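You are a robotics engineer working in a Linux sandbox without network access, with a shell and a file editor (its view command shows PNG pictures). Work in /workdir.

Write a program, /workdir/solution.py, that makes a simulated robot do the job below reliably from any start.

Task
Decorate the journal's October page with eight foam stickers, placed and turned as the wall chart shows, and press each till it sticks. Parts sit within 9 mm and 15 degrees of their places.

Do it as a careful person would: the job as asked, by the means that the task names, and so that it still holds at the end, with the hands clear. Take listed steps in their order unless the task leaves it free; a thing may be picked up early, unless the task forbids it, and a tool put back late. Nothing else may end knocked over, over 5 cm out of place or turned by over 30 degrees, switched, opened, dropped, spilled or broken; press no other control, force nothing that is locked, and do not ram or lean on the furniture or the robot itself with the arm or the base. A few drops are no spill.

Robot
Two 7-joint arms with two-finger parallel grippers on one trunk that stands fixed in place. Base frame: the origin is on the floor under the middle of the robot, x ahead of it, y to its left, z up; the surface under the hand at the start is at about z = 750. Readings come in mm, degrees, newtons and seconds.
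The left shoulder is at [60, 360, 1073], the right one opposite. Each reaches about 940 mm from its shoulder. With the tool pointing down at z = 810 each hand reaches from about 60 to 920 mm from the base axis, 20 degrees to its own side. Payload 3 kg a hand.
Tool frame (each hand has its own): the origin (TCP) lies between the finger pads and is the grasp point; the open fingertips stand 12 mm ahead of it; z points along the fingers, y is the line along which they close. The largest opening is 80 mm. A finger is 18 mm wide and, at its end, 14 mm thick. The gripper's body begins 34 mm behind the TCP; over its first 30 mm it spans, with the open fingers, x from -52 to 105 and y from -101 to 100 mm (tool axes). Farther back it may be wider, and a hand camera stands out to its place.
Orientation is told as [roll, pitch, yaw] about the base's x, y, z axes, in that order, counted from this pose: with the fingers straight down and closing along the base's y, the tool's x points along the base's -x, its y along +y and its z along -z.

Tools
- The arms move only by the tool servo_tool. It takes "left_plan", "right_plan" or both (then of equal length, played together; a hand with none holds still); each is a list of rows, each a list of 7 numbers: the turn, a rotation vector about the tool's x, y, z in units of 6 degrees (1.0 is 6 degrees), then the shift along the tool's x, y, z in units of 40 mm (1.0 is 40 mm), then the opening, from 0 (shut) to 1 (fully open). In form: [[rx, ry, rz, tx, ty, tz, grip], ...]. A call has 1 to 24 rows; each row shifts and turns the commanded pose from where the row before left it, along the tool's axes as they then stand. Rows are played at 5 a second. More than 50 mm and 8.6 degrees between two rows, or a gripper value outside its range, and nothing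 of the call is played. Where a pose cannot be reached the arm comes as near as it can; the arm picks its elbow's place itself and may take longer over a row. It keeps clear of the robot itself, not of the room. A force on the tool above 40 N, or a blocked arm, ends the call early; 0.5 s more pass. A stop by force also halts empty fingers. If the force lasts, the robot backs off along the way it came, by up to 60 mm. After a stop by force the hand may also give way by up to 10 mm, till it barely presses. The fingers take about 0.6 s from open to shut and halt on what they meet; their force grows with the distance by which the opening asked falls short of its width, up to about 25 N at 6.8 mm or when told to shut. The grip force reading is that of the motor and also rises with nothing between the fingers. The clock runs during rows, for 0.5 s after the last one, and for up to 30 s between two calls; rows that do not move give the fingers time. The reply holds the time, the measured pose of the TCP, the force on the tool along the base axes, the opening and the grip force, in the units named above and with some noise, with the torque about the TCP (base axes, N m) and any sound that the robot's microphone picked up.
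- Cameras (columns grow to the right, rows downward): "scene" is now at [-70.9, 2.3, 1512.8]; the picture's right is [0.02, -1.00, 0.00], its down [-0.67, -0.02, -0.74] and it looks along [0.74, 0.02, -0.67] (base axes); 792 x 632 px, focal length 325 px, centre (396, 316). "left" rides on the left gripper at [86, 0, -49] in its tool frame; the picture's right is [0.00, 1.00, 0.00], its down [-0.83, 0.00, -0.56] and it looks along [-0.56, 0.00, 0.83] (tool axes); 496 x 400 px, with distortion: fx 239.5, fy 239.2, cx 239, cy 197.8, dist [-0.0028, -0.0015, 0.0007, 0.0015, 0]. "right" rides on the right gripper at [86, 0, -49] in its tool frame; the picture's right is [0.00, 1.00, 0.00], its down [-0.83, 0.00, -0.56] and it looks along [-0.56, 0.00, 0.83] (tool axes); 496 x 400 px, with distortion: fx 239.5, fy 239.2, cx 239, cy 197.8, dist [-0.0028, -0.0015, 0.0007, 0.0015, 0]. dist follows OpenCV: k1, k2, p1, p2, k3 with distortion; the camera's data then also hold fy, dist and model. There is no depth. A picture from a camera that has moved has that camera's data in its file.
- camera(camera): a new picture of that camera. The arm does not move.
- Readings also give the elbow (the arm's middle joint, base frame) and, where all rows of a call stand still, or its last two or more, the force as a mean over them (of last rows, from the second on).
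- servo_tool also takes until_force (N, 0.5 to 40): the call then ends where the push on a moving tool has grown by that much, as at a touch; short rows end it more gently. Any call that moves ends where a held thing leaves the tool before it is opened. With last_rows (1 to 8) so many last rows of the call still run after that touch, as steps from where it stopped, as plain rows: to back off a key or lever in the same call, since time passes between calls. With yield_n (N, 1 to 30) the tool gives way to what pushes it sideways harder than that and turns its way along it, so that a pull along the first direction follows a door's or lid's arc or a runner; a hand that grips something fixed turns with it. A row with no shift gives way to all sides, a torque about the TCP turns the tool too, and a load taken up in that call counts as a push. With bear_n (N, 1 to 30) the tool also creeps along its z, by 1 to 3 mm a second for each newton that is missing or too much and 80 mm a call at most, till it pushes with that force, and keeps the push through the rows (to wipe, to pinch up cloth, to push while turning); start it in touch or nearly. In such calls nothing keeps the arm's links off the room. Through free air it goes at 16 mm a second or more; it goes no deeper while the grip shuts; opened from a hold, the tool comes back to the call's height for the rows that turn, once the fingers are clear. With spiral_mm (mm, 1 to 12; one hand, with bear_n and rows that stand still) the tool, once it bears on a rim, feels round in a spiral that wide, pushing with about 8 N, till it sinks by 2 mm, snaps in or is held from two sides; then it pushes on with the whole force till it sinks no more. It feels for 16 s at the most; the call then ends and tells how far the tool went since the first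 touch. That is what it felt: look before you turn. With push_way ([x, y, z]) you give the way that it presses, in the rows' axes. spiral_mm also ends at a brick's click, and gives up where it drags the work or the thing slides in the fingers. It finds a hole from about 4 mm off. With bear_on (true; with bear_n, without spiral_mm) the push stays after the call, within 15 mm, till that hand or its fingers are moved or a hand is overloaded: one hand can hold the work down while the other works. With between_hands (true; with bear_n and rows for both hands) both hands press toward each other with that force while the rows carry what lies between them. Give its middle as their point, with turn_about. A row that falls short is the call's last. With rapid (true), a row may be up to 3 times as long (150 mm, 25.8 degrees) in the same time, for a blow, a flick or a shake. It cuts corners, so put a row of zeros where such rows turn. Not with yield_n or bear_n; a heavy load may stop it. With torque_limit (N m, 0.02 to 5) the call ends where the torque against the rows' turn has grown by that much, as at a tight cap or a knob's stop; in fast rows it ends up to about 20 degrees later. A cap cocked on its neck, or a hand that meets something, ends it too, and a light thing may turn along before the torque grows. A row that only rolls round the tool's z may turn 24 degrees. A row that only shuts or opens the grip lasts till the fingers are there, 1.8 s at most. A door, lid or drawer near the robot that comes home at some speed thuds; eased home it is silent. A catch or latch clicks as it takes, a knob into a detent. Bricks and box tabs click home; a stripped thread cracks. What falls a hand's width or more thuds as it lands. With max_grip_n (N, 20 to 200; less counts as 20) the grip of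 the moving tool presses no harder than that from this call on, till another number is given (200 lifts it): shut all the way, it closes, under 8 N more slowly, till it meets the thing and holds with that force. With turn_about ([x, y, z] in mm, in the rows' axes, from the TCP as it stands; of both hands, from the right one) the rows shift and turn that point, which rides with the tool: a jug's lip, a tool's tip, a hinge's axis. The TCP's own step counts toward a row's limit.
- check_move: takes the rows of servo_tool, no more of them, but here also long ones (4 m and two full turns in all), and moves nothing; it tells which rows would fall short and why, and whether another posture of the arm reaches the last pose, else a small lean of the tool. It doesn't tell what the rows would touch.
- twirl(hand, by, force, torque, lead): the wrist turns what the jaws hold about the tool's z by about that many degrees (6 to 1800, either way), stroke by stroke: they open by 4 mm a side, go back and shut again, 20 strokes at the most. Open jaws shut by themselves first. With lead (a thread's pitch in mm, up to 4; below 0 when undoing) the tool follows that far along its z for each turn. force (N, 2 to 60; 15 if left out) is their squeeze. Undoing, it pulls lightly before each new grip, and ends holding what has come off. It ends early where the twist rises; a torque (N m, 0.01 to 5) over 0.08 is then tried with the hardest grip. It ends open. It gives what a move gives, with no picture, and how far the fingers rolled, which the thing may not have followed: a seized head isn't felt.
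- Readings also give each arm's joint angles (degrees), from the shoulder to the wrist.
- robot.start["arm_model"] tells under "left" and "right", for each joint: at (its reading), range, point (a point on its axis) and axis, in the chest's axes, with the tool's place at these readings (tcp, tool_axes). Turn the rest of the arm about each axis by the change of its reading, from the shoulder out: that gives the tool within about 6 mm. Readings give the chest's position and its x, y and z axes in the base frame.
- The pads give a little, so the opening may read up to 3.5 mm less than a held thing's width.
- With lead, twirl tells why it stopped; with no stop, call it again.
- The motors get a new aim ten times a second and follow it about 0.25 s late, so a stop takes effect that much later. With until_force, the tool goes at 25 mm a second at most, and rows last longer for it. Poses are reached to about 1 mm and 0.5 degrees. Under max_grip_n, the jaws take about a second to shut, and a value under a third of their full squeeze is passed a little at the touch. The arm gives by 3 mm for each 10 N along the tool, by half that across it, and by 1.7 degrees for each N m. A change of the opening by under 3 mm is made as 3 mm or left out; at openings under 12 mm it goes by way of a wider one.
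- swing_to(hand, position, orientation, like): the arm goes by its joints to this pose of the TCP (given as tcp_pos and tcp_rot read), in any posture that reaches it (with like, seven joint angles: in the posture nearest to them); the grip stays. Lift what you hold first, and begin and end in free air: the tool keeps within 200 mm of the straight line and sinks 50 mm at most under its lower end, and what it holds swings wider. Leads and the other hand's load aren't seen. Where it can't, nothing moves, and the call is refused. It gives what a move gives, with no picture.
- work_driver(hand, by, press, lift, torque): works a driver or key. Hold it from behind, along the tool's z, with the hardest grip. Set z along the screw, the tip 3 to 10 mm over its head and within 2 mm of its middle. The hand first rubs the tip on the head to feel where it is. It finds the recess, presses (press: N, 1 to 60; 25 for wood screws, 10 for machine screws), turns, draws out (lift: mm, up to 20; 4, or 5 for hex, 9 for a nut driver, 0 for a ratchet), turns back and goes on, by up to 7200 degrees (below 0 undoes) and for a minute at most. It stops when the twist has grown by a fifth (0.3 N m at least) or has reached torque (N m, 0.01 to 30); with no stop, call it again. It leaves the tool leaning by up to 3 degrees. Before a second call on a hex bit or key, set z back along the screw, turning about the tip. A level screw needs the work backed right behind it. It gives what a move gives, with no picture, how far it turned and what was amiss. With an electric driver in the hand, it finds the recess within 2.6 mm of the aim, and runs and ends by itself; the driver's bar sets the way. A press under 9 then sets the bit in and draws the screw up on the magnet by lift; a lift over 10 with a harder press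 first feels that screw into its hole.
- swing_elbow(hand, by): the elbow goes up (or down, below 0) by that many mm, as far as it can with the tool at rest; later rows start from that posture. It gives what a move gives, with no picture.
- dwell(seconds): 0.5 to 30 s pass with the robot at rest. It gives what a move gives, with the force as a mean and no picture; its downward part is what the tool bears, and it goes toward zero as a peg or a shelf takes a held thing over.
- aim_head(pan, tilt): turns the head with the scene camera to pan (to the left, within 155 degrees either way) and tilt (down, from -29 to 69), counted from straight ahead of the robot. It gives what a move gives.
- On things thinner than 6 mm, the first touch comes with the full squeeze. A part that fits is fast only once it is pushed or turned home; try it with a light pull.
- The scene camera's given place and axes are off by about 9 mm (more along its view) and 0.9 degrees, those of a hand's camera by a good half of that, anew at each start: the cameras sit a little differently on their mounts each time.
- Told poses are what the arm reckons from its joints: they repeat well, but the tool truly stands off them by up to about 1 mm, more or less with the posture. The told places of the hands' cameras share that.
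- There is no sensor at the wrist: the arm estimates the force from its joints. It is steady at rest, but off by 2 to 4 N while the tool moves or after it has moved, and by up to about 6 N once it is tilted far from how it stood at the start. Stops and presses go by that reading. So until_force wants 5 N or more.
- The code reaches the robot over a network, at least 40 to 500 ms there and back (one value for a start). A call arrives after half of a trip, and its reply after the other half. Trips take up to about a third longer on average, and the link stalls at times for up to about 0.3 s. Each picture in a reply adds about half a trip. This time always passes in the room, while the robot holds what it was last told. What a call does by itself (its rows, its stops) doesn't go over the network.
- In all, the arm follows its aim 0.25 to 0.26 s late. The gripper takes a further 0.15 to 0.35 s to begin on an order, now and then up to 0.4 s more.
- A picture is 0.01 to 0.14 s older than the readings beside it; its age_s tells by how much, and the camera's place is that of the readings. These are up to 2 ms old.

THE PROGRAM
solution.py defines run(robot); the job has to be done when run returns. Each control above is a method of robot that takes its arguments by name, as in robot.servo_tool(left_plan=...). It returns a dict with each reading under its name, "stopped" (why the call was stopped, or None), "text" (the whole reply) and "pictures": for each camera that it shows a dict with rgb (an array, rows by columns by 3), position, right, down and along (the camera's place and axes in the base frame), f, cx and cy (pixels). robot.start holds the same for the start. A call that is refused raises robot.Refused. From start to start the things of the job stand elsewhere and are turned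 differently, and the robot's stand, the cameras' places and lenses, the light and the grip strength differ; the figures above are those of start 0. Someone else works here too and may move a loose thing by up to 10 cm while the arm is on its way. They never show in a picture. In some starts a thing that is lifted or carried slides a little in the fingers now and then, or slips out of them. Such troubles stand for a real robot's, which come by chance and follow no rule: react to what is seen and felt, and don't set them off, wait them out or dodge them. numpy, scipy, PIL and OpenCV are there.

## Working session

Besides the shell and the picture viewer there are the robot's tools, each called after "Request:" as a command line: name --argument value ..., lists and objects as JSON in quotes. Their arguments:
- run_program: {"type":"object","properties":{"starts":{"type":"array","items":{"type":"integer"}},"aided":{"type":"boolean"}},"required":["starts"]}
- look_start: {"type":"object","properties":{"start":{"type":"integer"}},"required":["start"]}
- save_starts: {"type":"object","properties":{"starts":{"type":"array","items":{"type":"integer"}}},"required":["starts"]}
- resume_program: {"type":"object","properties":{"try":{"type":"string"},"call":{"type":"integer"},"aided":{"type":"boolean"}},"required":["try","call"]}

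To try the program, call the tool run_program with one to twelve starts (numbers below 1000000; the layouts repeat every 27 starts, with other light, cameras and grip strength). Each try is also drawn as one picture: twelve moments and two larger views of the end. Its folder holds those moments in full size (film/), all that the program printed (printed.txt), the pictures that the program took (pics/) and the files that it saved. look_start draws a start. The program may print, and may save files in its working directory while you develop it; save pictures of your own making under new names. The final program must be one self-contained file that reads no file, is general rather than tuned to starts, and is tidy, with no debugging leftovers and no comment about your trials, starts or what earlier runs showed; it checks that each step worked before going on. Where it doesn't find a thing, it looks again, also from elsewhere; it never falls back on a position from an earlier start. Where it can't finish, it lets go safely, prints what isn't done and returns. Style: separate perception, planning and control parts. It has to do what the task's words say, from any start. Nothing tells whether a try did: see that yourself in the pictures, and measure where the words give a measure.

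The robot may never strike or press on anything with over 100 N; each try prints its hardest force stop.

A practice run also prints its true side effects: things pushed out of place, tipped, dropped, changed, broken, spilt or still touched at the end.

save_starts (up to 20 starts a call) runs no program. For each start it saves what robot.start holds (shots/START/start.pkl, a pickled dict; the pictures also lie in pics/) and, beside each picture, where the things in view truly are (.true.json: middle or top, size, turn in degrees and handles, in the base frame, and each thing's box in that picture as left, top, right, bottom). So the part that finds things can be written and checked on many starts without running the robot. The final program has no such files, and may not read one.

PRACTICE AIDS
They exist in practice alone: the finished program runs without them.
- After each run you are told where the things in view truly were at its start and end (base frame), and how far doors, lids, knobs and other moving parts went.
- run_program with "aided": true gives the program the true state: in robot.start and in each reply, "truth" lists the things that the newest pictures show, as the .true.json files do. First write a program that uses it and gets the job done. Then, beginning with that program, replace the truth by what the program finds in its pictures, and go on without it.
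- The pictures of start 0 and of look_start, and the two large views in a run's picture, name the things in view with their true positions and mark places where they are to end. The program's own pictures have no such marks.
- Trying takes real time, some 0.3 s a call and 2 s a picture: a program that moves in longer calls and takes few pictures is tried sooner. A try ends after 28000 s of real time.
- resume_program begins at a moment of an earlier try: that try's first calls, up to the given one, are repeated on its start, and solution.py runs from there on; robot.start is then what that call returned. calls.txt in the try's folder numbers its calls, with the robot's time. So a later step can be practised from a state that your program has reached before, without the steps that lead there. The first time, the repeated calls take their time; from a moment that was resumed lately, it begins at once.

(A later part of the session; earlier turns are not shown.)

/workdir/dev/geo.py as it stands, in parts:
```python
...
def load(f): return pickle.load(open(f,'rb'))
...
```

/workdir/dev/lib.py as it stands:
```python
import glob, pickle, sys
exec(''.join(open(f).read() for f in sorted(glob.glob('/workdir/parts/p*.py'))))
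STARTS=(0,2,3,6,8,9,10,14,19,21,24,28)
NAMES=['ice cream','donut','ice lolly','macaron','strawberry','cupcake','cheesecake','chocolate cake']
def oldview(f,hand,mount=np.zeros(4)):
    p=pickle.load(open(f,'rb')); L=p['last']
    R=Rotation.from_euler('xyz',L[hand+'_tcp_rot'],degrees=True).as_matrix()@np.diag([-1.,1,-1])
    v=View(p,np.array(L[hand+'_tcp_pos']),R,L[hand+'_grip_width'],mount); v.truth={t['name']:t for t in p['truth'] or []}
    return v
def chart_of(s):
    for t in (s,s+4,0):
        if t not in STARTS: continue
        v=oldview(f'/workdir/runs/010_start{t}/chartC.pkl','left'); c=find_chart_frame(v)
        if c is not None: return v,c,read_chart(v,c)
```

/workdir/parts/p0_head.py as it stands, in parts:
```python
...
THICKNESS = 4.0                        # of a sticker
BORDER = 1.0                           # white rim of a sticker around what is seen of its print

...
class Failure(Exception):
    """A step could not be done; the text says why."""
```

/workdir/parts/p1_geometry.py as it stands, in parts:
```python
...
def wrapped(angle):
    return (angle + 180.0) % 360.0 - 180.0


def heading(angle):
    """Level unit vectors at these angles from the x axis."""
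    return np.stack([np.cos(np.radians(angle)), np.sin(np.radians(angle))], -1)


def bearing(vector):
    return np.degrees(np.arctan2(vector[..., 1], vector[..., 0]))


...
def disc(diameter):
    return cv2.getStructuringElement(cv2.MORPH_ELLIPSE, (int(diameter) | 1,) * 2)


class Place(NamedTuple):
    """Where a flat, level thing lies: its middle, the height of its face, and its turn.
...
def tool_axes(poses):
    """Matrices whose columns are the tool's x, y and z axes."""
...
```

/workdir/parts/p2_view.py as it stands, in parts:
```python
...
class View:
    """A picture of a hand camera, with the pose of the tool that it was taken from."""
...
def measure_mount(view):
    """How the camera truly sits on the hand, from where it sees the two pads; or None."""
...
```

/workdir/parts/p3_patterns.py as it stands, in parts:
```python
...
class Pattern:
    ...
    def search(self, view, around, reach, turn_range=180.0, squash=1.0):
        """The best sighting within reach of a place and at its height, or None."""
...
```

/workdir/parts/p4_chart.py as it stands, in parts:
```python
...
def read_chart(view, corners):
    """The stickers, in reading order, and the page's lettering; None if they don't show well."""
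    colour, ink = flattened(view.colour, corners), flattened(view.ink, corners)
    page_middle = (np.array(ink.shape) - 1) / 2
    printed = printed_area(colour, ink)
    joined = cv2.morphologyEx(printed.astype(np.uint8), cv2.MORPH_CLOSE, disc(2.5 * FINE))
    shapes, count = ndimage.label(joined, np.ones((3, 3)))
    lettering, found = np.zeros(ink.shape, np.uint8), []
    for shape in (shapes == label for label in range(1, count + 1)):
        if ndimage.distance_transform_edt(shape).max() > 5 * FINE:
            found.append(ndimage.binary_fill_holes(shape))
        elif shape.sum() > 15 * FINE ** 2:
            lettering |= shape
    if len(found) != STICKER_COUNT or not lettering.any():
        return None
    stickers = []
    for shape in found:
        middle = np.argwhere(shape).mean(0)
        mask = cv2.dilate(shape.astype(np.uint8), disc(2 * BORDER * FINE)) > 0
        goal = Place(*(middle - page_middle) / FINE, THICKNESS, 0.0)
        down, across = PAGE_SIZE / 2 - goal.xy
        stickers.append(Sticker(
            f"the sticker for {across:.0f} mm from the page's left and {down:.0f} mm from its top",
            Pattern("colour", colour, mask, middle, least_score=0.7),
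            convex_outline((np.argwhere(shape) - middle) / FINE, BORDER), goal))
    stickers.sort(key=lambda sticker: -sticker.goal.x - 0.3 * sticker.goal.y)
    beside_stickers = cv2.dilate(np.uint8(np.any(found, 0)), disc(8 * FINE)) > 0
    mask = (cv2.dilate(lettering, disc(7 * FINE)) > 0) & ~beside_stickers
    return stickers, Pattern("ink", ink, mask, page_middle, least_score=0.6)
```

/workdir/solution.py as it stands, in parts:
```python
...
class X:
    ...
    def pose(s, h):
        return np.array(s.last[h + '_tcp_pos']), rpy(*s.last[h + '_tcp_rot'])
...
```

View /workdir/view/a.png

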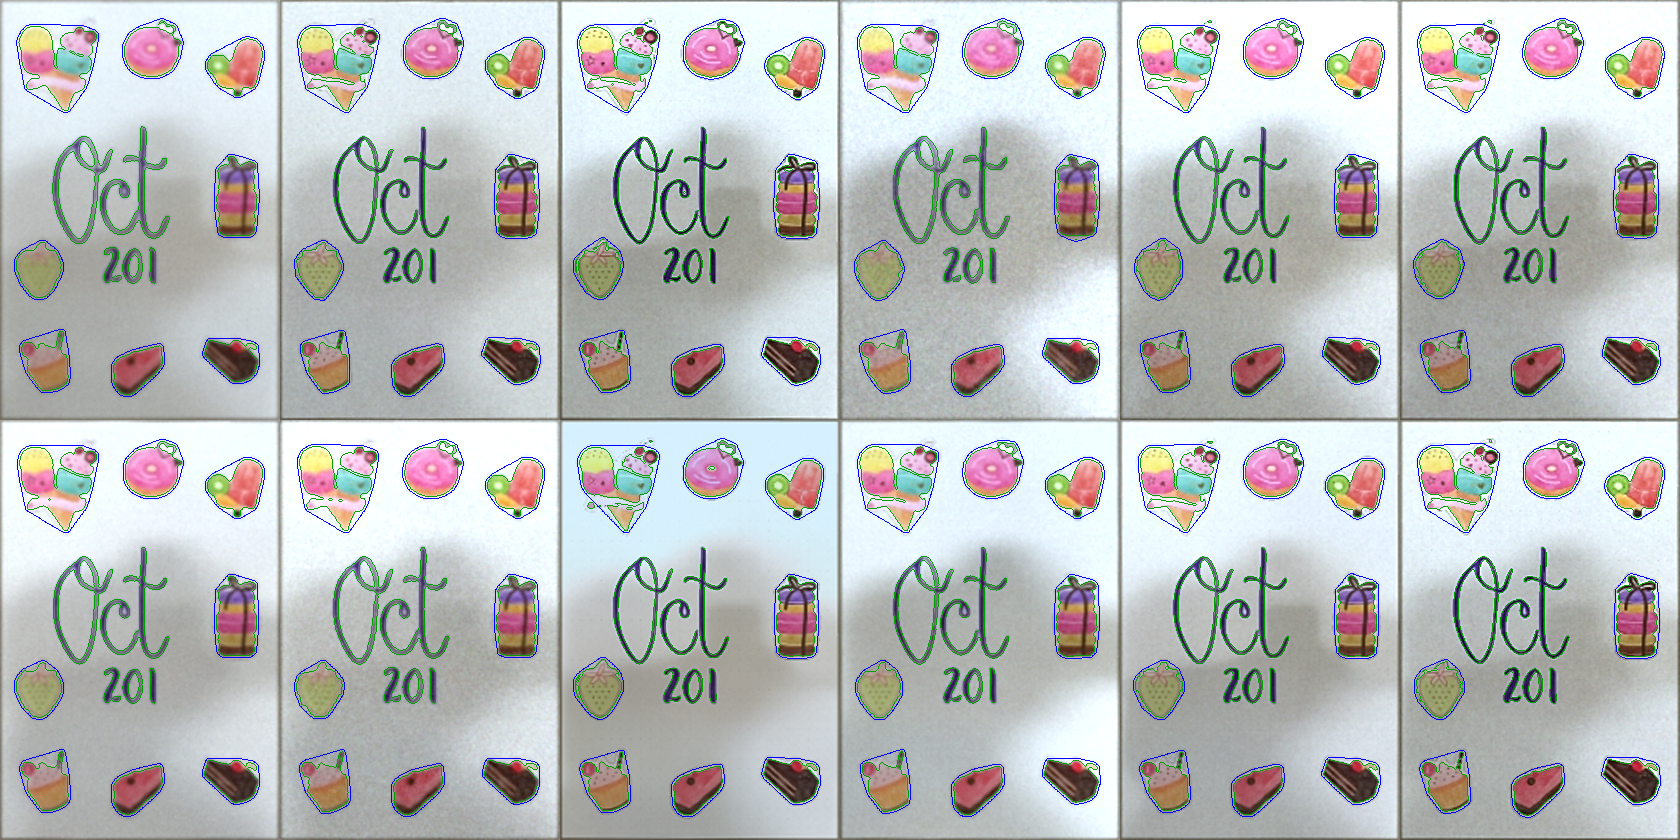

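```bash
cd /workdir; sed -i 's/^BORDER = 1.0 /BORDER = 1.5 /' parts/p0_head.py; python - <<'E'
s=open('/workdir/parts/p4_chart.py').read()
s=s.replace("""    for shape in found:
        middle""","""    for shape in found:
        near = cv2.dilate(shape.astype(np.uint8), disc(8 * FINE)) > 0
        shape |= printed & near & (lettering == 0)
        middle""")
s=s.replace("disc(2 * BORDER * FINE)) > 0\n        goal","disc(2 * FINE)) > 0\n        goal")
open('/workdir/parts/p4_chart.py','w').write(s)
E
cat > dev/t_match.py <<'E'
exec(open('/workdir/dev/lib.py').read())
import time
np.set_printoptions(linewidth=200,suppress=True,precision=2)
for s in STARTS:
    v,c,(st,page)=chart_of(s)
    for name in ('rackA','rackB'):
        v=oldview(f'runs/010_start{s}/{name}.pkl','right'); T=[v.truth.get('foam %s sticker'%n) for n in NAMES]
        mid=np.array(v.truth['foam cheesecake sticker']['centre'],float); t0=time.time(); out=[]
        for k,t in zip(st,T):
            k.pattern.least_score=0
            r=k.pattern.search(v,Place(mid[0],mid[1],782,0),100)
            out.append('%.2f(%3.0f%3.0f%4.0f)'%(r.score,*(r.place.xy-t['centre'][:2]),wrapped(r.place.turn-t['yaw']-90)))
        print(s,name[-1],' '.join(out),'%.1fs'%(time.time()-t0))
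    out=[]
    for name in ('surveyL','pageL'):
        v=oldview(f'runs/010_start{s}/{name}.pkl','left'); t0=time.time(); page.least_score=0
        r=page.search(v,Place(600,230,757.2,0),200,45); out.append('%.2f %s %.1fs'%(r.score,np.round(r.place,1),time.time()-t0))
    print('   page',*out, v.truth['bullet journal']['centre'] if 'bullet journal' in v.truth else '', measure_mount(oldview(f'runs/010_start{s}/chartA.pkl','left')))
E
python dev/t_match.py
```

```text
0 A 0.98( 12  4  -9) 0.97(  3  2   2) 0.98(  5 -0  21) 0.96(  7  3   1) 0.96(  5  1   1) 0.98(  5  0 -19) 0.98(  7  1   1) 0.92(  7 -1  20) 2.4s
0 B 0.97( 14  5  -9) 0.90(  3  4   3) 0.96(  5  2  21) 0.95(  9  5   1) 0.93(  4  2   1) 0.93(  5  1 -19) 0.95(  7  2   1) 0.84(  8 -1  21) 2.5s
   page 0.81 [602.2 229.5 757.2   0.6] 0.2s 0.96 [604.4 229.1 757.2   0.3] 0.2s [605.0, 230.0, 753.0] [ 7.74  0.49 -1.02 -0.06]
2 A 0.97( -3  3 -11) 0.99( -5  2  -0) 0.99( -6 -2  19) 0.97( -7  0  -1) 0.94( -5  0   0) 0.99( -5  2 -21) 0.99( -4  1  -1) 0.97( -5 -1  20) 2.3s
2 B 0.98( -3  2 -11) 0.97( -5  2  -1) 0.99( -5 -2  19) 0.97( -8 -0  -1) 0.91( -4  1  -0) 0.97( -5  2 -21) 0.99( -3  1  -1) 0.96( -4 -0  20) 2.4s
   page 0.85 [601.7 125.7 757.2  -0.2] 0.2s 0.98 [604.5 125.  757.2  -0.3] 0.2s [605.0, 130.0, 753.0] [ 8.59  5.34 -2.64  0.79]
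3 A 0.95(  1 -0 -10) 0.97( -0 -3  -1) 0.97( -1 -5  20) 0.91( -3 -3  -0) 0.84( -1 -2   1) 0.95( -2  1 -20) 0.94( -1 -1  -1) 0.91( -2 -2  20) 2.6s
3 B 0.96( -1 -1 -10) 0.98( -1 -4  -1) 0.98( -2 -6  20) 0.92( -4 -4   0) 0.82( -2 -2   1) 0.97( -2  1 -20) 0.95( -2 -2  -0) 0.93( -3 -2  20) 2.6s
   page 0.66 [608.8 118.9 757.2  -0.1] 0.2s 0.35 [609.9 123.1 757.2  -1.1] 0.3s [605.0, 130.0, 753.0] [4.51 3.48 8.83 0.2 ]
6 A 0.98( -4 -4 -10) 0.98( -6 -5   1) 0.99( -6 -7  20) 0.96( -7 -6   0) 0.94( -6 -5   2) 0.98( -7 -5 -20) 0.99( -5 -5   0) 0.95( -5 -6  19) 2.4s
6 B 0.99( -2 -3 -10) 0.94( -5 -4   1) 0.99( -5 -6  20) 0.97( -6 -5  -0) 0.91( -5 -5   2) 0.97( -6 -4 -20) 0.98( -4 -4  -0) 0.92( -4 -6  20) 2.5s
   page 0.82 [603.9 233.2 757.2   0.4] 0.2s 0.95 [604.8 232.8 757.2   0.2] 0.2s [605.0, 230.0, 753.0] [ 6.91 -3.25 -1.23  0.11]
8 A 0.96(  5 -2 -10) 0.98(  6 -5   0) 0.98(  4 -7  20) 0.93(  1 -6   0) 0.85(  5 -4   0) 0.98(  5 -1 -20) 0.96(  4 -3   0) 0.94(  4 -4  20) 2.6s
8 B 0.97(  4 -2 -10) 0.98(  6 -6  -0) 0.99(  3 -8  20) 0.94(  0 -6   0) 0.82(  5 -4   1) 0.99(  5 -1 -20) 0.97(  4 -3   0) 0.92(  4 -3  20) 2.6s
   page 0.74 [611.3 282.9 757.2   0.9] 0.2s 0.52 [607.3 280.  757.2   0. ] 0.3s [605.0, 280.0, 753.0] [ 3.93 -1.55  4.69 -0.05]
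9 A 0.96(  5  3 -10) 0.96( -3 -1   2) 0.98(  0 -2  20) 0.95(  0  1   0) 0.91( -1 -3   1) 0.96(  0 -3 -20) 0.98(  2 -1   0) 0.94(  3 -4  20) 2.6s
9 B 0.95(  7  5 -10) 0.89( -3  1   3) 0.96(  1  0  20) 0.94(  2  3   0) 0.89( -1 -2   1) 0.92(  0 -3 -21) 0.95(  3  1  -0) 0.90(  5 -3  21) 2.6s
   page 0.83 [611.7 227.1 757.2   0.1] 0.2s 0.88 [610.2 228.4 757.2   0.1] 0.2s [605.0, 230.0, 753.0] [10.5   0.75 -1.41  0.11]
10 A 0.95(  8  0 -10) 0.99(  2  1   1) 0.98(  2 -3  20) 0.93(  3 -1  -0) 0.96(  1 -2   1) 0.99(  1 -1 -20) 0.97(  4 -1  -1) 0.95(  3 -4  19) 2.5s
10 B 0.96( 10  1 -10) 0.95(  2  2   1) 0.98(  4 -1  20) 0.94(  5  1  -0) 0.96(  1 -1   0) 0.97(  1 -1 -20) 0.98(  5  0  -1) 0.93(  4 -4  20) 2.4s
   page 0.81 [604.5 333.7 757.2  -0.4] 0.2s 0.83 [604.8 331.5 757.2  -0.2] 0.2s [605.0, 330.0, 753.0] [ 4.83 -2.51  0.8   0.92]
14 A 0.97(  4  4  -9) 0.99( -0  1   1) 0.99( -0 -1  21) 0.96( -1  1   1) 0.95( -0  0   1) 0.99(  1  2 -19) 0.98(  1  2   1) 0.96(  2 -0  21) 2.3s
14 B 0.98(  3  4  -9) 0.97( -1  1   2) 0.99( -1 -1  21) 0.97( -2  2   1) 0.93( -1  1   1) 0.98(  0  2 -19) 0.98(  0  3   1) 0.94(  2  1  21) 2.4s
   page 0.83 [604.3 328.7 757.2   0.7] 0.2s 0.98 [605.  328.7 757.2   0.5] 0.2s [605.0, 330.0, 753.0] [ 6.98  1.5  -3.82 -0.36]
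19 A 0.96(  5 -2 -10) 0.98(  2 -3  -0) 0.98(  1 -5  20) 0.95( -1 -3   0) 0.81(  3 -3   1) 0.99(  3 -1 -20) 0.98(  2 -3   0) 0.97(  3 -4  20) 2.5s
19 B 0.97(  5 -2 -10) 0.98(  2 -4   0) 0.99(  0 -6  20) 0.96( -1 -3   0) 0.79(  3 -3   2) 0.99(  3 -1 -20) 0.99(  2 -3  -0) 0.97(  3 -4  20) 2.6s
   page 0.78 [608.  179.5 757.2  -0.2] 0.2s 0.69 [608.2 181.3 757.2   0.1] 0.3s [605.0, 180.0, 753.0] [ 6.93 -2.47  1.33  0.28]
21 A 0.95(  4  1  -9) 0.98( -1 -2   1) 0.98( -0 -4  21) 0.93( -1 -1   0) 0.97( -0 -2   0) 0.98( -0 -1 -20) 0.96(  1 -2   0) 0.95(  1 -4  20) 2.5s
21 B 0.97(  3  2  -9) 0.98( -2 -1   1) 0.99( -1 -3  21) 0.95( -1  0   1) 0.97( -1 -1   1) 0.99( -1 -0 -20) 0.98(  0 -1   1) 0.96(  1 -3  21) 2.4s
   page 0.80 [610.2 281.5 757.2  -0. ] 0.2s 0.75 [606.6 280.7 757.2  -0.3] 0.2s [605.0, 280.0, 753.0] [ 5.44 -2.06  0.7   0.69]
24 A 0.97(  1 -1 -10) 0.99( -3 -3   2) 0.99( -3 -5  21) 0.96( -3 -3   1) 0.90( -2 -4   3) 0.98( -3 -4 -19) 0.98( -1 -3   1) 0.94( -1 -5  20) 2.5s
24 B 0.97(  2 -0  -9) 0.95( -3 -2   2) 0.99( -2 -4  21) 0.97( -2 -2   1) 0.90( -2 -3   2) 0.97( -2 -4 -19) 0.99( -0 -2   0) 0.93( -0 -5  20) 2.6s
   page 0.83 [650.7 134.4 757.2   0.3] 0.2s 0.88 [654.2 133.5 757.2   0.4] 0.2s [655.0, 130.0, 753.0] [ 6.21 -3.46  0.22  0.5 ]
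28 A 0.94( 10 -0 -10) 0.98(  4 -2  -0) 0.97(  4 -4  20) 0.91(  5 -2   0) 0.92(  4 -2   1) 0.97(  5 -2 -20) 0.94(  6 -2  -0) 0.91(  6 -5  19) 2.6s
28 B 0.95( 11  1 -10) 0.97(  3 -0   1) 0.98(  4 -3  20) 0.93(  6  0   0) 0.93(  3 -2   1) 0.97(  4 -1 -20) 0.96(  6 -1  -0) 0.94(  6 -4  20) 2.5s
   page 0.82 [607.2 230.1 757.2   0.3] 0.2s 0.85 [606.9 230.2 757.2   0.3] 0.2s [605.0, 230.0, 753.0] [ 7.33 -0.32 -1.27  0.05]
```

```bash
cd /workdir; cat runs/00[3-9]*/printed.txt | grep -o "w [0-9.]* [0-9.-]* [a-zA-Z].*" | sed 's/w [0-9.]* [0-9.-]* //; s/[0-9.]\+/N/g' | sort | uniq -c | sort -rn | head; python - <<'E'
import pickle,numpy as np
s=pickle.load(open('/workdir/shots/0/start.pkl','rb'))
print([k for k in s])
for h in ('left','right'):
    m=s['arm_model'][h]; print(h,type(m), m if not isinstance(m,dict) else {k:(v if k!='joints' else [(j['range'],np.round(j['point']).tolist()) for j in v]) for k,v in m.items()})
E
grep -h -i "stopped\|left the" runs/006_start0/calls.txt runs/007_start0/calls.txt | head -5; head -c 700 runs/007_start0/calls.txt
```

```text
     17 q [N, N, N, N, -N, N, N] None []
      6 stopped in row N (right hand): the force on the tool changed by as much as was asked; the commanded pose now lies on the row's line, as far along as the tool got {'stopped in row N (right hand)': "the force on the tool changed by as much as was asked; the commanded pose now lies on the row's line, as far along as the tool got"}
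      5 q [N, N, -N, N, -N, -N, N] None []
      3 q [N, N, -N, N, N, N, N] None []
      2 q [N, N, -N, N, -N, N, N] None []
      2 q [-N, N, N, N, -N, N, N] None []
      1 stopped in row N (right hand): the held thing left the tool; the comma 
      1 stopped in row N (right hand): the force on the tool passed its limit at N N (the readings are from after the stop); the commanded pose is now the measured one {'left_mean force': [-N, N, -N], 'right_mean force': [-N, -N, N], 'stops so far': 'N, the hardest at N N', 'stopped in row N (right hand)': 'the force on the tool passed its limit at N N (the readings are from after the stop); the commanded pose is now the measured one'}
      1 q [N, N, N, N, -N, N, -N] None []
      1 q [N, -N, -N, N, N, N, -N] None []
['stopped', 'text', 't', 'left_tcp_pos', 'left_tcp_rot', 'left_wrist_force', 'left_torque', 'left_grip_width', 'left_grasp_force', 'left_joint angles', 'left_elbow', 'right_tcp_pos', 'right_tcp_rot', 'right_wrist_force', 'right_torque', 'right_grip_width', 'right_grasp_force', 'right_joint angles', 'right_elbow', 'chest position', 'chest axes', 'head pan, tilt', 'pictures', 'arm_model']
left <class 'dict'> {'at': [12.65, -8.33, 5.75, 126.58, 0.98, 61.82, 17.78], 'range': [[-164.0, 164.0], [-99.0, 99.0], [-164.0, 164.0], [6.0, 174.0], [-164.0, 164.0], [-33.0, 179.0], [-209.0, 119.0]], 'point': [[60.0, 360.0, 0.0], [60.0, 360.0, 0.0], [15.3, 370.0, 312.7], [92.8, 344.2, 324.6], [451.3, 227.0, 215.2], [451.3, 227.0, 215.2], [534.9, 200.0, 108.0]], 'axis': [[0.0, 0.0, -1.0], [0.219, 0.9757, 0.0], [0.1414, -0.0317, -0.9894], [0.3145, 0.9491, 0.0145], [-0.838, 0.2705, 0.4739], [0.3068, 0.9518, -0.0006], [0.002, 0.0, 1.0]], 'slides': [False, False, False, False, False, False, False], 'tcp': [534.7, 200.0, 8.0], 'tool_axes':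 [[-1.0, 0.0016, 0.002], [0.0016, 1.0, 0.0], [-0.002, 0.0, -1.0]]}
right <class 'dict'> {'at': [7.43, 6.72, 5.09, 118.76, -0.71, 54.56, 12.9], 'range': [[-164.0, 164.0], [-99.0, 99.0], [-164.0, 164.0], [6.0, 174.0], [-164.0, 164.0], [-33.0, 179.0], [-209.0, 119.0]], 'point': [[60.0, -360.0, 0.0], [60.0, -360.0, 0.0], [96.6, -355.2, 313.8], [176.6, -337.4, 304.2], [528.4, -257.8, 148.7], [528.4, -257.8, 148.7], [614.1, -238.1, 41.7]], 'axis': [[0.0, 0.0, 1.0], [-0.1294, 0.9916, 0.0], [0.116, 0.0151, 0.9931], [-0.2163, 0.9763, 0.0104], [0.794, 0.1821, -0.58], [-0.2233, 0.9747, 0.0003], [-0.0002, 0.0002, -1.0]], 'slides': [False, False, False, False, False, False, False], 'tcp': [614.1, -238.1, -58.3], 'tool_axes': [[-1.0, -0.0001, 0.0002], [-0.0001, 1.0, 0.0002], [-0.0002, 0.0002, -1.0]]}
1 2.0 s servo_tool
2 3.9 s servo_tool
3 5.3 s servo_tool
4 6.6 s servo_tool
5 8.4 s servo_tool
6 9.8 s servo_tool
7 11.3 s servo_tool
8 11.4 s camera
9 12.4 s servo_tool
10 12.5 s camera
11 14.4 s servo_tool
12 16.6 s servo_tool
13 17.7 s servo_tool
14 19.3 s servo_tool
15 20.9 s servo_tool
16 20.9 s camera
17 22.9 s servo_tool
18 24.8 s servo_tool
19 26.7 s servo_tool
20 28.5 s servo_tool
21 29.9 s servo_tool
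22 29.9 s camera
23 30.7 s servo_tool
24 32.1 s servo_tool
25 33.0 s servo_tool
26 34.8 s servo_tool
27 36.4 s servo_tool
28 37.5 s servo_tool
29 38.9 s servo_tool
30 38.9 s camera
31 40.5 s servo_tool
32 42.5 s servo_tool
33 44.2 s servo_tool
34 46.0 s servo_tool
35 47.8 s servo_tool
```

```bash
cd /workdir; cat > parts/p7_control.py <<'E'


# ---------------------------------------------------------------------------------------------
# Control
# ---------------------------------------------------------------------------------------------

ROWS_PER_CALL = 24
ROW_MM, ROW_DEGREES = 40.0, 6.0         # the units of a row
UPRIGHT = np.diag([-1.0, 1.0, -1.0])    # tool axes at zero roll, pitch and yaw


class Arm:
    """One arm with its gripper and camera."""

    def __init__(self, robot, hand):
        self.robot, self.hand = robot, hand
        self.mount = np.zeros(4)
        self.pose = np.zeros(5)
        self.note(robot.start)
        self.asked_opening = min(self.opening, FULL_OPENING)

    def note(self, reply):
        def reading(name):
            return reply[f"{self.hand}_{name}"]

        self.axes = Rotation.from_euler("xyz", reading("tcp_rot"), degrees=True).as_matrix() @ UPRIGHT
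        yaw = self.pose[3] + wrapped(bearing(self.axes[:2, 1]) - 90.0 - self.pose[3])
        self.pose = np.r_[reading("tcp_pos"), yaw, np.degrees(np.arcsin(self.axes[2, 0]))]
        self.opening, self.squeeze = reading("grip_width"), reading("grasp_force")
        self.force = np.array(reply.get(f"{self.hand}_mean force", reading("wrist_force")))

    def play(self, steps, **options):
        """Play rows of [turn, shift] with the opening asked; returns why they stopped, or None."""
        for first in range(0, len(steps), ROWS_PER_CALL):
            rows = [[*map(float, step), self.asked_opening / FULL_OPENING]
                    for step in steps[first:first + ROWS_PER_CALL]]
            try:
                reply = self.robot.servo_tool(**{f"{self.hand}_plan": rows}, **options)
            except self.robot.Refused as refusal:
                raise Failure(f"the {self.hand} arm refused a move: {refusal}") from refusal
            self.note(reply)
            if reply["stopped"]:
                return reply["stopped"]
        return None

    def steps_through(self, poses):
        points = np.r_[[self.pose[:3]], poses[:, :3]]
        axes = np.r_[[self.axes], tool_axes(poses)]
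        back = axes[:-1].transpose(0, 2, 1)
        turns = Rotation.from_matrix(back @ axes[1:]).as_rotvec(degrees=True)
        shifts = (back @ np.diff(points, axis=0)[..., None])[..., 0]
        return np.c_[turns / ROW_DEGREES, shifts / ROW_MM]

    def follow(self, waypoints, pace=40.0):
        """Go through poses in free air, at so many mm a row, and come to rest at the last."""
        poses = subdivided([self.pose, *waypoints], pace, 7.0)
        for first in range(0, len(poses), ROWS_PER_CALL - 2):
            leg = poses[first:first + ROWS_PER_CALL - 2]
            stop = self.play(np.r_[self.steps_through(leg), np.zeros((2, 6))])
            if stop:
                raise Failure(f"the {self.hand} arm was stopped: {stop}")
        if pose_gap(self.pose, poses[-1]) > 0.6:
            self.play(np.r_[self.steps_through(poses[-1:]), np.zeros((2, 6))])
        if pose_gap(self.pose, poses[-1]) > 3.0:
            raise Failure(f"the {self.hand} arm falls short of a pose")

    def shift(self, by, pace, rest=2, **options):
        """Shift the arm's aim, also against a load; returns why it stopped, or None."""
        count = max(1, int(np.ceil(np.linalg.norm(by) / pace)))
        step = np.r_[np.zeros(3), self.axes.T @ by / count / ROW_MM]
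        return self.play(np.r_[[step] * count, np.zeros((rest, 6))], **options)

    def rest(self, seconds):
        return self.play(np.zeros((max(2, round(5 * seconds)), 6)))

    def set_opening(self, opening):
        self.asked_opening = float(np.clip(opening, 0.0, FULL_OPENING))
        return self.rest(1.2)

    def look(self):
        picture = self.robot.camera(camera=self.hand)["pictures"][self.hand]
        return View(picture, self.pose[:3], self.axes, self.opening, self.mount)
E
cat > parts/p6_planning.py <<'E'


def subdivided(waypoints, most_mm, most_degrees):
    """Poses along straight legs between waypoints, the first left out."""
    poses = []
    for start, end in zip(waypoints, waypoints[1:]):
        count = max(np.linalg.norm((end - start)[:3]) / most_mm,
                    np.linalg.norm((end - start)[3:]) / most_degrees, 1)
        poses.extend(np.linspace(start, end, int(np.ceil(count)) + 1)[1:])
    return np.array(poses)


def pose_gap(one, other):
    return np.linalg.norm(one - other)
E
cat > dev/e7.py <<'E'

import pickle
def run(robot):
    A = {h: Arm(robot, h) for h in HANDS}
    truth = {t['name']: t for t in robot.start['truth']}
    def snap(a, name):
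        r = robot.camera(camera=a.hand)
        pickle.dump((r['pictures'][a.hand], a.pose[:3], a.axes, a.opening, r.get('truth'), a.pose), open(name + '.pkl', 'wb'))
        for t in r.get('truth') or []: truth[t['name']] = t
    def aim(eye, yaw, tilt):
        p = np.array([0, 0, 0, yaw, tilt], float); p[:3] = np.array(eye) - tool_axes(p) @ CAMERA_AT; return p
    def at(target, dist, yaw, tilt):
        slant = np.radians(CAMERA_SLANT - 8 - tilt)
        d = np.r_[heading(yaw) * np.sin(slant), -np.cos(slant)]
        return aim(np.array(target) - dist * d, yaw, tilt)
    L, R = A['left'], A['right']
    P = lambda *v: np.array(v, float)
    c = np.array(truth['foam cheesecake sticker']['centre'], float)
    R.follow([P(R.pose[0], R.pose[1], 1100, 0, 0), P(680, -250, 1100, 0, -56)]); snap(R, 'wallR')
    R.follow([P(430, -520, 1020, -20, 0)])
    L.follow([P(680, 250, 1100, 0, -56)]); snap(L, 'wallL')
    L.follow([P(740, 150, 1110, 0, -56)]); snap(L, 'wallL2')
    caps = truth['pink highlighter cap']['centre']; dx, dy = caps[0] - 675, caps[1] - 135
    L.follow([aim([1064 + dx - 265, 263 + dy, 1010 + 62], 0, -56)]); snap(L, 'chart')
    L.follow([P(700, 250 + dy, 1080, 0, -20)])
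    for i, (ex, ey) in enumerate([(0, 0), (0, 40), (-40, 0), (0, -40), (40, 0)]):
        L.follow([at([640 + ex, 180 + ey, 750], 390, 0, 10)]); snap(L, 'scanL%d' % i)
    pg = np.array([605 + dx, 245 + dy, 757.])
    for i, (d, yaw, tilt) in enumerate([(290, 0, 26), (290, 70, 0), (290, 0, -10), (290, -90, 10), (290, -170, 20)]):
        L.follow([at(pg, d, yaw, tilt)]); snap(L, 'calL%d' % i)
    L.follow([P(*L.pose[:3], 0, 0), P(570 + dx, 290 + dy, 960, 0, 0)])
    L.follow([P(570 + dx, 290 + dy, 800, 0, 0)]); snap(L, 'calL5')
    L.follow([P(570 + dx, 290 + dy, 1020, 0, 0), P(430, 520, 1020, 20, 0)])
    for i, (ex, ey) in enumerate([(0, 0), (0, 40), (-40, 0), (0, -40), (40, 0)]):
        R.follow([at([700 + ex, -120 + ey, 750], 390, 0, 10)]); snap(R, 'scanR%d' % i)
    R.follow([at(c, 270, 0, -5)]); snap(R, 'calR0')
    R.follow([at(c + [-20, -30, 0], 250, -70, 0)]); snap(R, 'calR1')
    R.follow([at(c + [-20, -30, 0], 250, 100, 0)]); snap(R, 'calR2')
    R.follow([at(c, 270, 190, 25)]); snap(R, 'calR3')
    t = np.array(truth['foam chocolate cake sticker']['centre'], float)
    R.follow([P(t[0] - 20, t[1], 960, 190, 15)]); R.follow([P(t[0] - 20, t[1], 815, 190, 15)]); snap(R, 'calR4')
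    R.follow([P(t[0] - 20, t[1], 960, 190, 15), P(t[0] - 30, t[1], 960, 0, -5)]); R.follow([P(t[0] - 30, t[1], 815, 0, -5)]); snap(R, 'calR5')
    R.follow([P(t[0] - 30, t[1], 960, 0, -5)])
E
cat parts/p*.py dev/e7.py > solution.py; python -c "import solution"
```

```text
(no output)
```

Request:
run_program --starts '[0,2,3,19,21]' --aided true

```text
start 0: the program ran to its end; ended at 114 s after 81 calls; force stops 0; side effects: none; picture: runs/011_start0/film.png
truly, at the start (base frame, mm): foam ice cream sticker middle [848.0, -97.0, 780.0], turned -99.0 degrees; foam donut sticker middle [730.0, -22.0, 780.0], turned -99.0 degrees; foam ice lolly sticker middle [789.0, -31.0, 780.0], turned -99.0 degrees; foam macaron sticker middle [856.0, -41.0, 780.0], turned -99.0 degrees; foam cupcake sticker middle [713.0, -133.0, 780.0], turned -99.0 degrees; foam cheesecake sticker middle [781.0, -86.0, 780.0], turned -99.0 degrees; foam chocolate cake sticker middle [772.0, -142.0, 780.0], turned -99.0 degrees; foam strawberry sticker middle [721.0, -78.0, 780.0], turned -99.0 degrees; thermal printer design dial middle [629.0, -252.0, 807.0], turned to -0.0 degrees (shut -45.0, open 45.0); print key middle [627.0, -280.0, 802.0], slid to -0.0 (shut 0.0, open 2.0); thermal printer power switch middle [625.0, -299.0, 805.0], slid to 0.0 (shut 0.0, open 10.0); thermal printer lid middle [699.0, -280.0, 805.0], turned to -0.0 degrees (shut 0.0, open 105.0); thermal printer middle [642.0, -280.0, 778.0], turned -90.0 degrees; magenta gel pen cap middle [658.0, 103.0, 885.0], turned 67.0 degrees; pink highlighter cap middle [675.0, 135.0, 866.0], turned 77.0 degrees; grey fineliner cap middle [704.0, 147.0, 879.0], turned 170.0 degrees
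truly, at the end (base frame, mm): foam ice cream sticker middle [848.0, -97.0, 780.0], turned -99.0 degrees; foam donut sticker middle [730.0, -22.0, 780.0], turned -99.0 degrees; foam ice lolly sticker middle [789.0, -31.0, 780.0], turned -99.0 degrees; foam macaron sticker middle [856.0, -41.0, 780.0], turned -99.0 degrees; foam cupcake sticker middle [713.0, -133.0, 780.0], turned -99.0 degrees; foam cheesecake sticker middle [781.0, -86.0, 780.0], turned -99.0 degrees; foam chocolate cake sticker middle [772.0, -142.0, 780.0], turned -99.0 degrees; foam strawberry sticker middle [721.0, -78.0, 780.0], turned -99.0 degrees; foam tart sticker middle [840.0, -152.0, 780.0], turned -99.0 degrees; thermal printer lid middle [699.0, -280.0, 805.0], turned to -0.0 degrees (shut 0.0, open 105.0); sticker rack middle [785.0, -87.0, 764.0], turned -99.0 degrees; thermal printer design dial middle [629.0, -252.0, 807.0], turned to -0.0 degrees (shut -45.0, open 45.0); blue fineliner cap middle [693.0, 68.0, 879.0], turned 82.0 degrees; thermal printer middle [642.0, -280.0, 778.0], turned -90.0 degrees; lilac highlighter cap middle [724.0, 85.0, 866.0], turned 78.0 degrees; black fineliner cap middle [669.0, 79.0, 879.0], turned 64.0 degrees
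truly, parts that move: thermal printer design dial turns from -45 (shut) to 45 (open) degrees: -0 at the start, -0 to -0 on the way, -0 at the end; print key slides from 0 (shut) to 2 (open) mm: -0 at the start, -0 to -0 on the way, -0 at the end; thermal printer power switch slides from 0 (shut) to 10 (open) mm: 0 at the start, 0 to 0 on the way, 0 at the end; thermal printer lid turns from 0 (shut) to 105 (open) degrees: -0 at the start, -0 to -0 on the way, -0 at the end; october page turns from 0 (shut) to 178 (open) degrees: -0 at the start, -0 to -0 on the way, -0 at the end; tracker page turns from 0 (shut) to 124 (open) degrees: -0.3 at the start, -0.3 to -0.3 on the way, -0.3 at the end; tracker page fold turns from 0 (shut) to 60 (open) degrees: 0 at the start, 0 to 0 on the way, 0 at the end; tracker page fold turns from 0 (shut) to 60 (open) degrees: -0.6 at the start, -0.6 to -0.6 on the way, -0.6 at the end

start 2: the program ran to its end; ended at 130 s after 82 calls; force stops 0; side effects: none; picture: runs/011_start2/film.png
truly, at the start (base frame, mm): foam ice cream sticker middle [832.0, -176.0, 780.0], turned -91.0 degrees; foam donut sticker middle [705.0, -117.0, 780.0], turned -91.0 degrees; foam ice lolly sticker middle [765.0, -118.0, 780.0], turned -91.0 degrees; foam macaron sticker middle [833.0, -120.0, 780.0], turned -91.0 degrees; foam cupcake sticker middle [702.0, -228.0, 780.0], turned -91.0 degrees; foam cheesecake sticker middle [763.0, -174.0, 780.0], turned -91.0 degrees; foam chocolate cake sticker middle [762.0, -230.0, 780.0], turned -91.0 degrees; foam strawberry sticker middle [703.0, -172.0, 780.0], turned -91.0 degrees; grey fineliner cap middle [704.0, 47.0, 879.0], turned 170.0 degrees; magenta gel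 pen cap middle [658.0, 3.0, 885.0], turned 67.0 degrees; pink highlighter cap middle [675.0, 35.0, 866.0], turned 77.0 degrees; mint highlighter cap middle [728.0, 25.0, 866.0], turned 119.0 degrees; black fineliner cap middle [669.0, -21.0, 879.0], turned 64.0 degrees; blue fineliner cap middle [693.0, -32.0, 879.0], turned 82.0 degrees; lilac highlighter cap middle [724.0, -15.0, 866.0], turned 78.0 degrees; thermal printer design dial middle [629.0, -352.0, 807.0], turned to -0.0 degrees (shut -45.0, open 45.0)
truly, at the end (base frame, mm): foam ice cream sticker middle [832.0, -176.0, 780.0], turned -91.0 degrees; foam donut sticker middle [705.0, -117.0, 780.0], turned -91.0 degrees; foam ice lolly sticker middle [765.0, -118.0, 780.0], turned -91.0 degrees; foam macaron sticker middle [833.0, -120.0, 780.0], turned -91.0 degrees; foam cupcake sticker middle [702.0, -228.0, 780.0], turned -91.0 degrees; foam cheesecake sticker middle [763.0, -174.0, 780.0], turned -91.0 degrees; foam chocolate cake sticker middle [762.0, -230.0, 780.0], turned -91.0 degrees; foam strawberry sticker middle [703.0, -172.0, 780.0], turned -91.0 degrees; foam tart sticker middle [830.0, -231.0, 780.0], turned -91.0 degrees; sticker rack middle [767.0, -174.0, 764.0], turned -91.0 degrees; thermal printer lid middle [699.0, -380.0, 805.0], turned to -0.0 degrees (shut 0.0, open 105.0); thermal printer design dial middle [629.0, -352.0, 807.0], turned to -0.0 degrees (shut -45.0, open 45.0); black fineliner cap middle [669.0, -21.0, 879.0], turned 64.0 degrees; lilac highlighter cap middle [724.0, -15.0, 866.0], turned 78.0 degrees; thermal printer middle [642.0, -380.0, 778.0], turned -90.0 degrees; magenta gel pen cap middle [658.0, 3.0, 885.0], turned 67.0 degrees
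truly, parts that move: thermal printer design dial turns from -45 (shut) to 45 (open) degrees: -0 at the start, -0 to -0 on the way, -0 at the end; tracker page fold turns from 0 (shut) to 60 (open) degrees: -0.6 at the start, -0.6 to -0.6 on the way, -0.6 at the end; tracker page fold turns from 0 (shut) to 60 (open) degrees: 0 at the start, 0 to 0 on the way, 0 at the end; tracker page fold turns from 0 (shut) to 60 (open) degrees: 0.8 at the start, 0.8 to 0.8 on the way, 0.8 at the end; tracker page fold turns from 0 (shut) to 60 (open) degrees: 0 at the start, 0 to 0 on the way, 0 at the end; tracker page turns from 0 (shut) to 124 (open) degrees: -0.3 at the start, -0.3 to -0.3 on the way, -0.3 at the end; october page turns from 0 (shut) to 178 (open) degrees: -0 at the start, -0 to -0 on the way, -0 at the end; blank page turns from 0 (shut) to 178 (open) degrees: -0 at the start, -0 to -0 on the way, -0 at the end

start 3: the program ran to its end; ended at 122 s after 87 calls; force stops 0; side effects: none; picture: runs/011_start3/film.png
truly, at the start (base frame, mm): foam ice cream sticker middle [881.0, -170.0, 780.0], turned -90.0 degrees; foam donut sticker middle [752.0, -114.0, 780.0], turned -90.0 degrees; foam ice lolly sticker middle [812.0, -114.0, 780.0], turned -90.0 degrees; foam macaron sticker middle [880.0, -114.0, 780.0], turned -90.0 degrees; foam cupcake sticker middle [753.0, -226.0, 780.0], turned -90.0 degrees; foam cheesecake sticker middle [813.0, -170.0, 780.0], turned -90.0 degrees; foam chocolate cake sticker middle [813.0, -226.0, 780.0], turned -90.0 degrees; foam strawberry sticker middle [753.0, -170.0, 780.0], turned -90.0 degrees; grey fineliner cap middle [704.0, 47.0, 879.0], turned 170.0 degrees; pink highlighter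 cap middle [675.0, 35.0, 866.0], turned 77.0 degrees; tracker page fold middle [606.0, 217.0, 764.0], turned to 0.0 degrees (shut 0.0, open 60.0); tracker page fold middle [606.0, 241.0, 766.0], turned to -0.6 degrees (shut 0.0, open 60.0); tracker page middle [606.0, 205.0, 761.0], turned to -0.3 degrees (shut 0.0, open 124.0); magenta gel pen cap middle [658.0, 3.0, 885.0], turned 67.0 degrees; tracker page fold middle [606.0, 281.0, 763.0], turned to 0.8 degrees (shut 0.0, open 60.0); mint highlighter cap middle [728.0, 25.0, 866.0], turned 119.0 degrees
truly, at the end (base frame, mm): foam ice cream sticker middle [881.0, -170.0, 780.0], turned -90.0 degrees; foam donut sticker middle [752.0, -114.0, 780.0], turned -90.0 degrees; foam ice lolly sticker middle [812.0, -114.0, 780.0], turned -90.0 degrees; foam macaron sticker middle [880.0, -114.0, 780.0], turned -90.0 degrees; foam cupcake sticker middle [753.0, -226.0, 780.0], turned -90.0 degrees; foam cheesecake sticker middle [813.0, -170.0, 780.0], turned -90.0 degrees; foam chocolate cake sticker middle [813.0, -226.0, 780.0], turned -90.0 degrees; foam strawberry sticker middle [753.0, -170.0, 780.0], turned -90.0 degrees; foam tart sticker middle [881.0, -226.0, 780.0], turned -90.0 degrees; sticker rack middle [817.0, -170.0, 764.0], turned -90.0 degrees; blue fineliner cap middle [693.0, -32.0, 879.0], turned 82.0 degrees; thermal printer lid middle [699.0, -380.0, 805.0], turned to -0.0 degrees (shut 0.0, open 105.0); lilac highlighter cap middle [724.0, -15.0, 866.0], turned 78.0 degrees; black fineliner cap middle [669.0, -21.0, 879.0], turned 64.0 degrees; thermal printer design dial middle [629.0, -352.0, 807.0], turned to -0.0 degrees (shut -45.0, open 45.0); pink brush pen middle [844.0, -370.0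, 758.0], turned -16.0 degrees
truly, parts that move: tracker page fold turns from 0 (shut) to 60 (open) degrees: 0 at the start, 0 to 0 on the way, 0 at the end; tracker page fold turns from 0 (shut) to 60 (open) degrees: -0.6 at the start, -0.6 to -0.6 on the way, -0.6 at the end; tracker page turns from 0 (shut) to 124 (open) degrees: -0.3 at the start, -0.3 to -0.3 on the way, -0.3 at the end; tracker page fold turns from 0 (shut) to 60 (open) degrees: 0.8 at the start, 0.8 to 0.8 on the way, 0.8 at the end; thermal printer design dial turns from -45 (shut) to 45 (open) degrees: -0 at the start, -0 to -0 on the way, -0 at the end; tracker page fold turns from 0 (shut) to 60 (open) degrees: 0 at the start, 0 to 0 on the way, 0 at the end; october page turns from 0 (shut) to 178 (open) degrees: -0 at the start, -0 to -0 on the way, -0 at the end; blank page turns from 0 (shut) to 178 (open) degrees: -0 at the start, -0 to -0 on the way, -0 at the end

start 19: the program ran to its end; ended at 110 s after 78 calls; force stops 0; side effects: none; picture: runs/011_start19/film.png
truly, at the start (base frame, mm): foam ice cream sticker middle [835.0, -146.0, 780.0], turned -105.0 degrees; foam donut sticker middle [725.0, -59.0, 780.0], turned -105.0 degrees; foam ice lolly sticker middle [783.0, -74.0, 780.0], turned -105.0 degrees; foam macaron sticker middle [849.0, -92.0, 780.0], turned -105.0 degrees; foam cupcake sticker middle [696.0, -167.0, 780.0], turned -105.0 degrees; foam cheesecake sticker middle [769.0, -128.0, 780.0], turned -105.0 degrees; foam chocolate cake sticker middle [754.0, -182.0, 780.0], turned -105.0 degrees; foam strawberry sticker middle [711.0, -113.0, 780.0], turned -105.0 degrees; grey fineliner cap middle [704.0, 97.0, 879.0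], turned 170.0 degrees; pink highlighter cap middle [675.0, 85.0, 866.0], turned 77.0 degrees; magenta gel pen cap middle [658.0, 53.0, 885.0], turned 67.0 degrees; tracker page fold middle [606.0, 267.0, 764.0], turned to 0.0 degrees (shut 0.0, open 60.0); tracker page fold middle [606.0, 291.0, 766.0], turned to -0.6 degrees (shut 0.0, open 60.0); tracker page middle [606.0, 255.0, 761.0], turned to -0.3 degrees (shut 0.0, open 124.0); mint highlighter cap middle [728.0, 75.0, 866.0], turned 119.0 degrees; tracker page fold middle [606.0, 331.0, 763.0], turned to 0.8 degrees (shut 0.0, open 60.0)
truly, at the end (base frame, mm): foam ice cream sticker middle [835.0, -146.0, 780.0], turned -105.0 degrees; foam donut sticker middle [725.0, -59.0, 780.0], turned -105.0 degrees; foam ice lolly sticker middle [783.0, -74.0, 780.0], turned -105.0 degrees; foam macaron sticker middle [849.0, -92.0, 780.0], turned -105.0 degrees; foam cupcake sticker middle [696.0, -167.0, 780.0], turned -105.0 degrees; foam cheesecake sticker middle [769.0, -128.0, 780.0], turned -105.0 degrees; foam chocolate cake sticker middle [754.0, -182.0, 780.0], turned -105.0 degrees; foam strawberry sticker middle [711.0, -113.0, 780.0], turned -105.0 degrees; foam tart sticker middle [820.0, -200.0, 780.0], turned -105.0 degrees; sticker rack middle [773.0, -129.0, 764.0], turned -105.0 degrees; thermal printer design dial middle [629.0, -302.0, 807.0], turned to -0.0 degrees (shut -45.0, open 45.0); thermal printer lid middle [699.0, -330.0, 805.0], turned to -0.0 degrees (shut 0.0, open 105.0); blue fineliner cap middle [693.0, 18.0, 879.0], turned 82.0 degrees; black fineliner cap middle [669.0, 29.0, 879.0], turned 64.0 degrees; lilac highlighter cap middle [724.0, 35.0, 866.0], turned 78.0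 degrees; print key middle [627.0, -330.0, 802.0], slid to -0.0 (shut 0.0, open 2.0)
truly, parts that move: tracker page fold turns from 0 (shut) to 60 (open) degrees: 0 at the start, 0 to 0 on the way, 0 at the end; tracker page fold turns from 0 (shut) to 60 (open) degrees: -0.6 at the start, -0.6 to -0.6 on the way, -0.6 at the end; tracker page turns from 0 (shut) to 124 (open) degrees: -0.3 at the start, -0.3 to -0.3 on the way, -0.3 at the end; tracker page fold turns from 0 (shut) to 60 (open) degrees: 0.8 at the start, 0.8 to 0.8 on the way, 0.8 at the end; thermal printer design dial turns from -45 (shut) to 45 (open) degrees: -0 at the start, -0 to -0 on the way, -0 at the end; october page turns from 0 (shut) to 178 (open) degrees: -0 at the start, -0 to -0 on the way, -0 at the end; blank page turns from 0 (shut) to 178 (open) degrees: -0 at the start, -0 to -0 on the way, -0 at the end; sticker book cover turns from 0 (shut) to 175 (open) degrees: -0 at the start, -0 to -0 on the way, -0 at the end

start 21: the program ran to its end; ended at 123 s after 87 calls; force stops 0; side effects: none; picture: runs/011_start21/film.png
truly, at the start (base frame, mm): foam ice cream sticker middle [823.0, -8.0, 780.0], turned -87.0 degrees; foam donut sticker middle [691.0, 41.0, 780.0], turned -87.0 degrees; foam ice lolly sticker middle [751.0, 45.0, 780.0], turned -87.0 degrees; foam macaron sticker middle [819.0, 48.0, 780.0], turned -87.0 degrees; foam cupcake sticker middle [697.0, -71.0, 780.0], turned -87.0 degrees; foam cheesecake sticker middle [754.0, -11.0, 780.0], turned -87.0 degrees; foam chocolate cake sticker middle [757.0, -67.0, 780.0], turned -87.0 degrees; foam strawberry sticker middle [694.0, -15.0, 780.0], turned -87.0 degrees;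 thermal printer design dial middle [629.0, -202.0, 807.0], turned to -0.0 degrees (shut -45.0, open 45.0); print key middle [627.0, -230.0, 802.0], slid to -0.0 (shut 0.0, open 2.0); thermal printer power switch middle [625.0, -249.0, 805.0], slid to 0.0 (shut 0.0, open 10.0); magenta gel pen cap middle [658.0, 153.0, 885.0], turned 67.0 degrees; pink highlighter cap middle [675.0, 185.0, 866.0], turned 77.0 degrees; grey fineliner cap middle [704.0, 197.0, 879.0], turned 170.0 degrees; thermal printer lid middle [699.0, -230.0, 805.0], turned to -0.0 degrees (shut 0.0, open 105.0); black fineliner cap middle [669.0, 129.0, 879.0], turned 64.0 degrees
truly, at the end (base frame, mm): foam ice cream sticker middle [823.0, -8.0, 780.0], turned -87.0 degrees; foam donut sticker middle [691.0, 41.0, 780.0], turned -87.0 degrees; foam ice lolly sticker middle [751.0, 45.0, 780.0], turned -87.0 degrees; foam macaron sticker middle [819.0, 48.0, 780.0], turned -87.0 degrees; foam cupcake sticker middle [697.0, -71.0, 780.0], turned -87.0 degrees; foam cheesecake sticker middle [754.0, -11.0, 780.0], turned -87.0 degrees; foam chocolate cake sticker middle [757.0, -67.0, 780.0], turned -87.0 degrees; foam strawberry sticker middle [694.0, -15.0, 780.0], turned -87.0 degrees; blue fineliner cap middle [693.0, 118.0, 879.0], turned 82.0 degrees; foam tart sticker middle [825.0, -63.0, 780.0], turned -87.0 degrees; sticker rack middle [758.0, -11.0, 764.0], turned -87.0 degrees; black fineliner cap middle [669.0, 129.0, 879.0], turned 64.0 degrees; lilac highlighter cap middle [724.0, 135.0, 866.0], turned 78.0 degrees; thermal printer design dial middle [629.0, -202.0, 807.0], turned to -0.0 degrees (shut -45.0, open 45.0); thermal printer lid middle [699.0, -230.0, 805.0], turned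 to -0.0 degrees (shut 0.0, open 105.0); magenta gel pen cap middle [658.0, 153.0, 885.0], turned 67.0 degrees
truly, parts that move: thermal printer design dial turns from -45 (shut) to 45 (open) degrees: -0 at the start, -0 to -0 on the way, -0 at the end; print key slides from 0 (shut) to 2 (open) mm: -0 at the start, -0 to -0 on the way, -0 at the end; thermal printer power switch slides from 0 (shut) to 10 (open) mm: 0 at the start, 0 to 0 on the way, 0 at the end; thermal printer lid turns from 0 (shut) to 105 (open) degrees: -0 at the start, -0 to -0 on the way, -0 at the end; october page turns from 0 (shut) to 178 (open) degrees: -0 at the start, -0 to -0 on the way, -0 at the end; tracker page turns from 0 (shut) to 124 (open) degrees: -0.3 at the start, -0.3 to -0.3 on the way, -0.3 at the end; tracker page fold turns from 0 (shut) to 60 (open) degrees: 0 at the start, 0 to 0 on the way, 0 at the end; tracker page fold turns from 0 (shut) to 60 (open) degrees: -0.6 at the start, -0.6 to -0.6 on the way, -0.6 at the end
```

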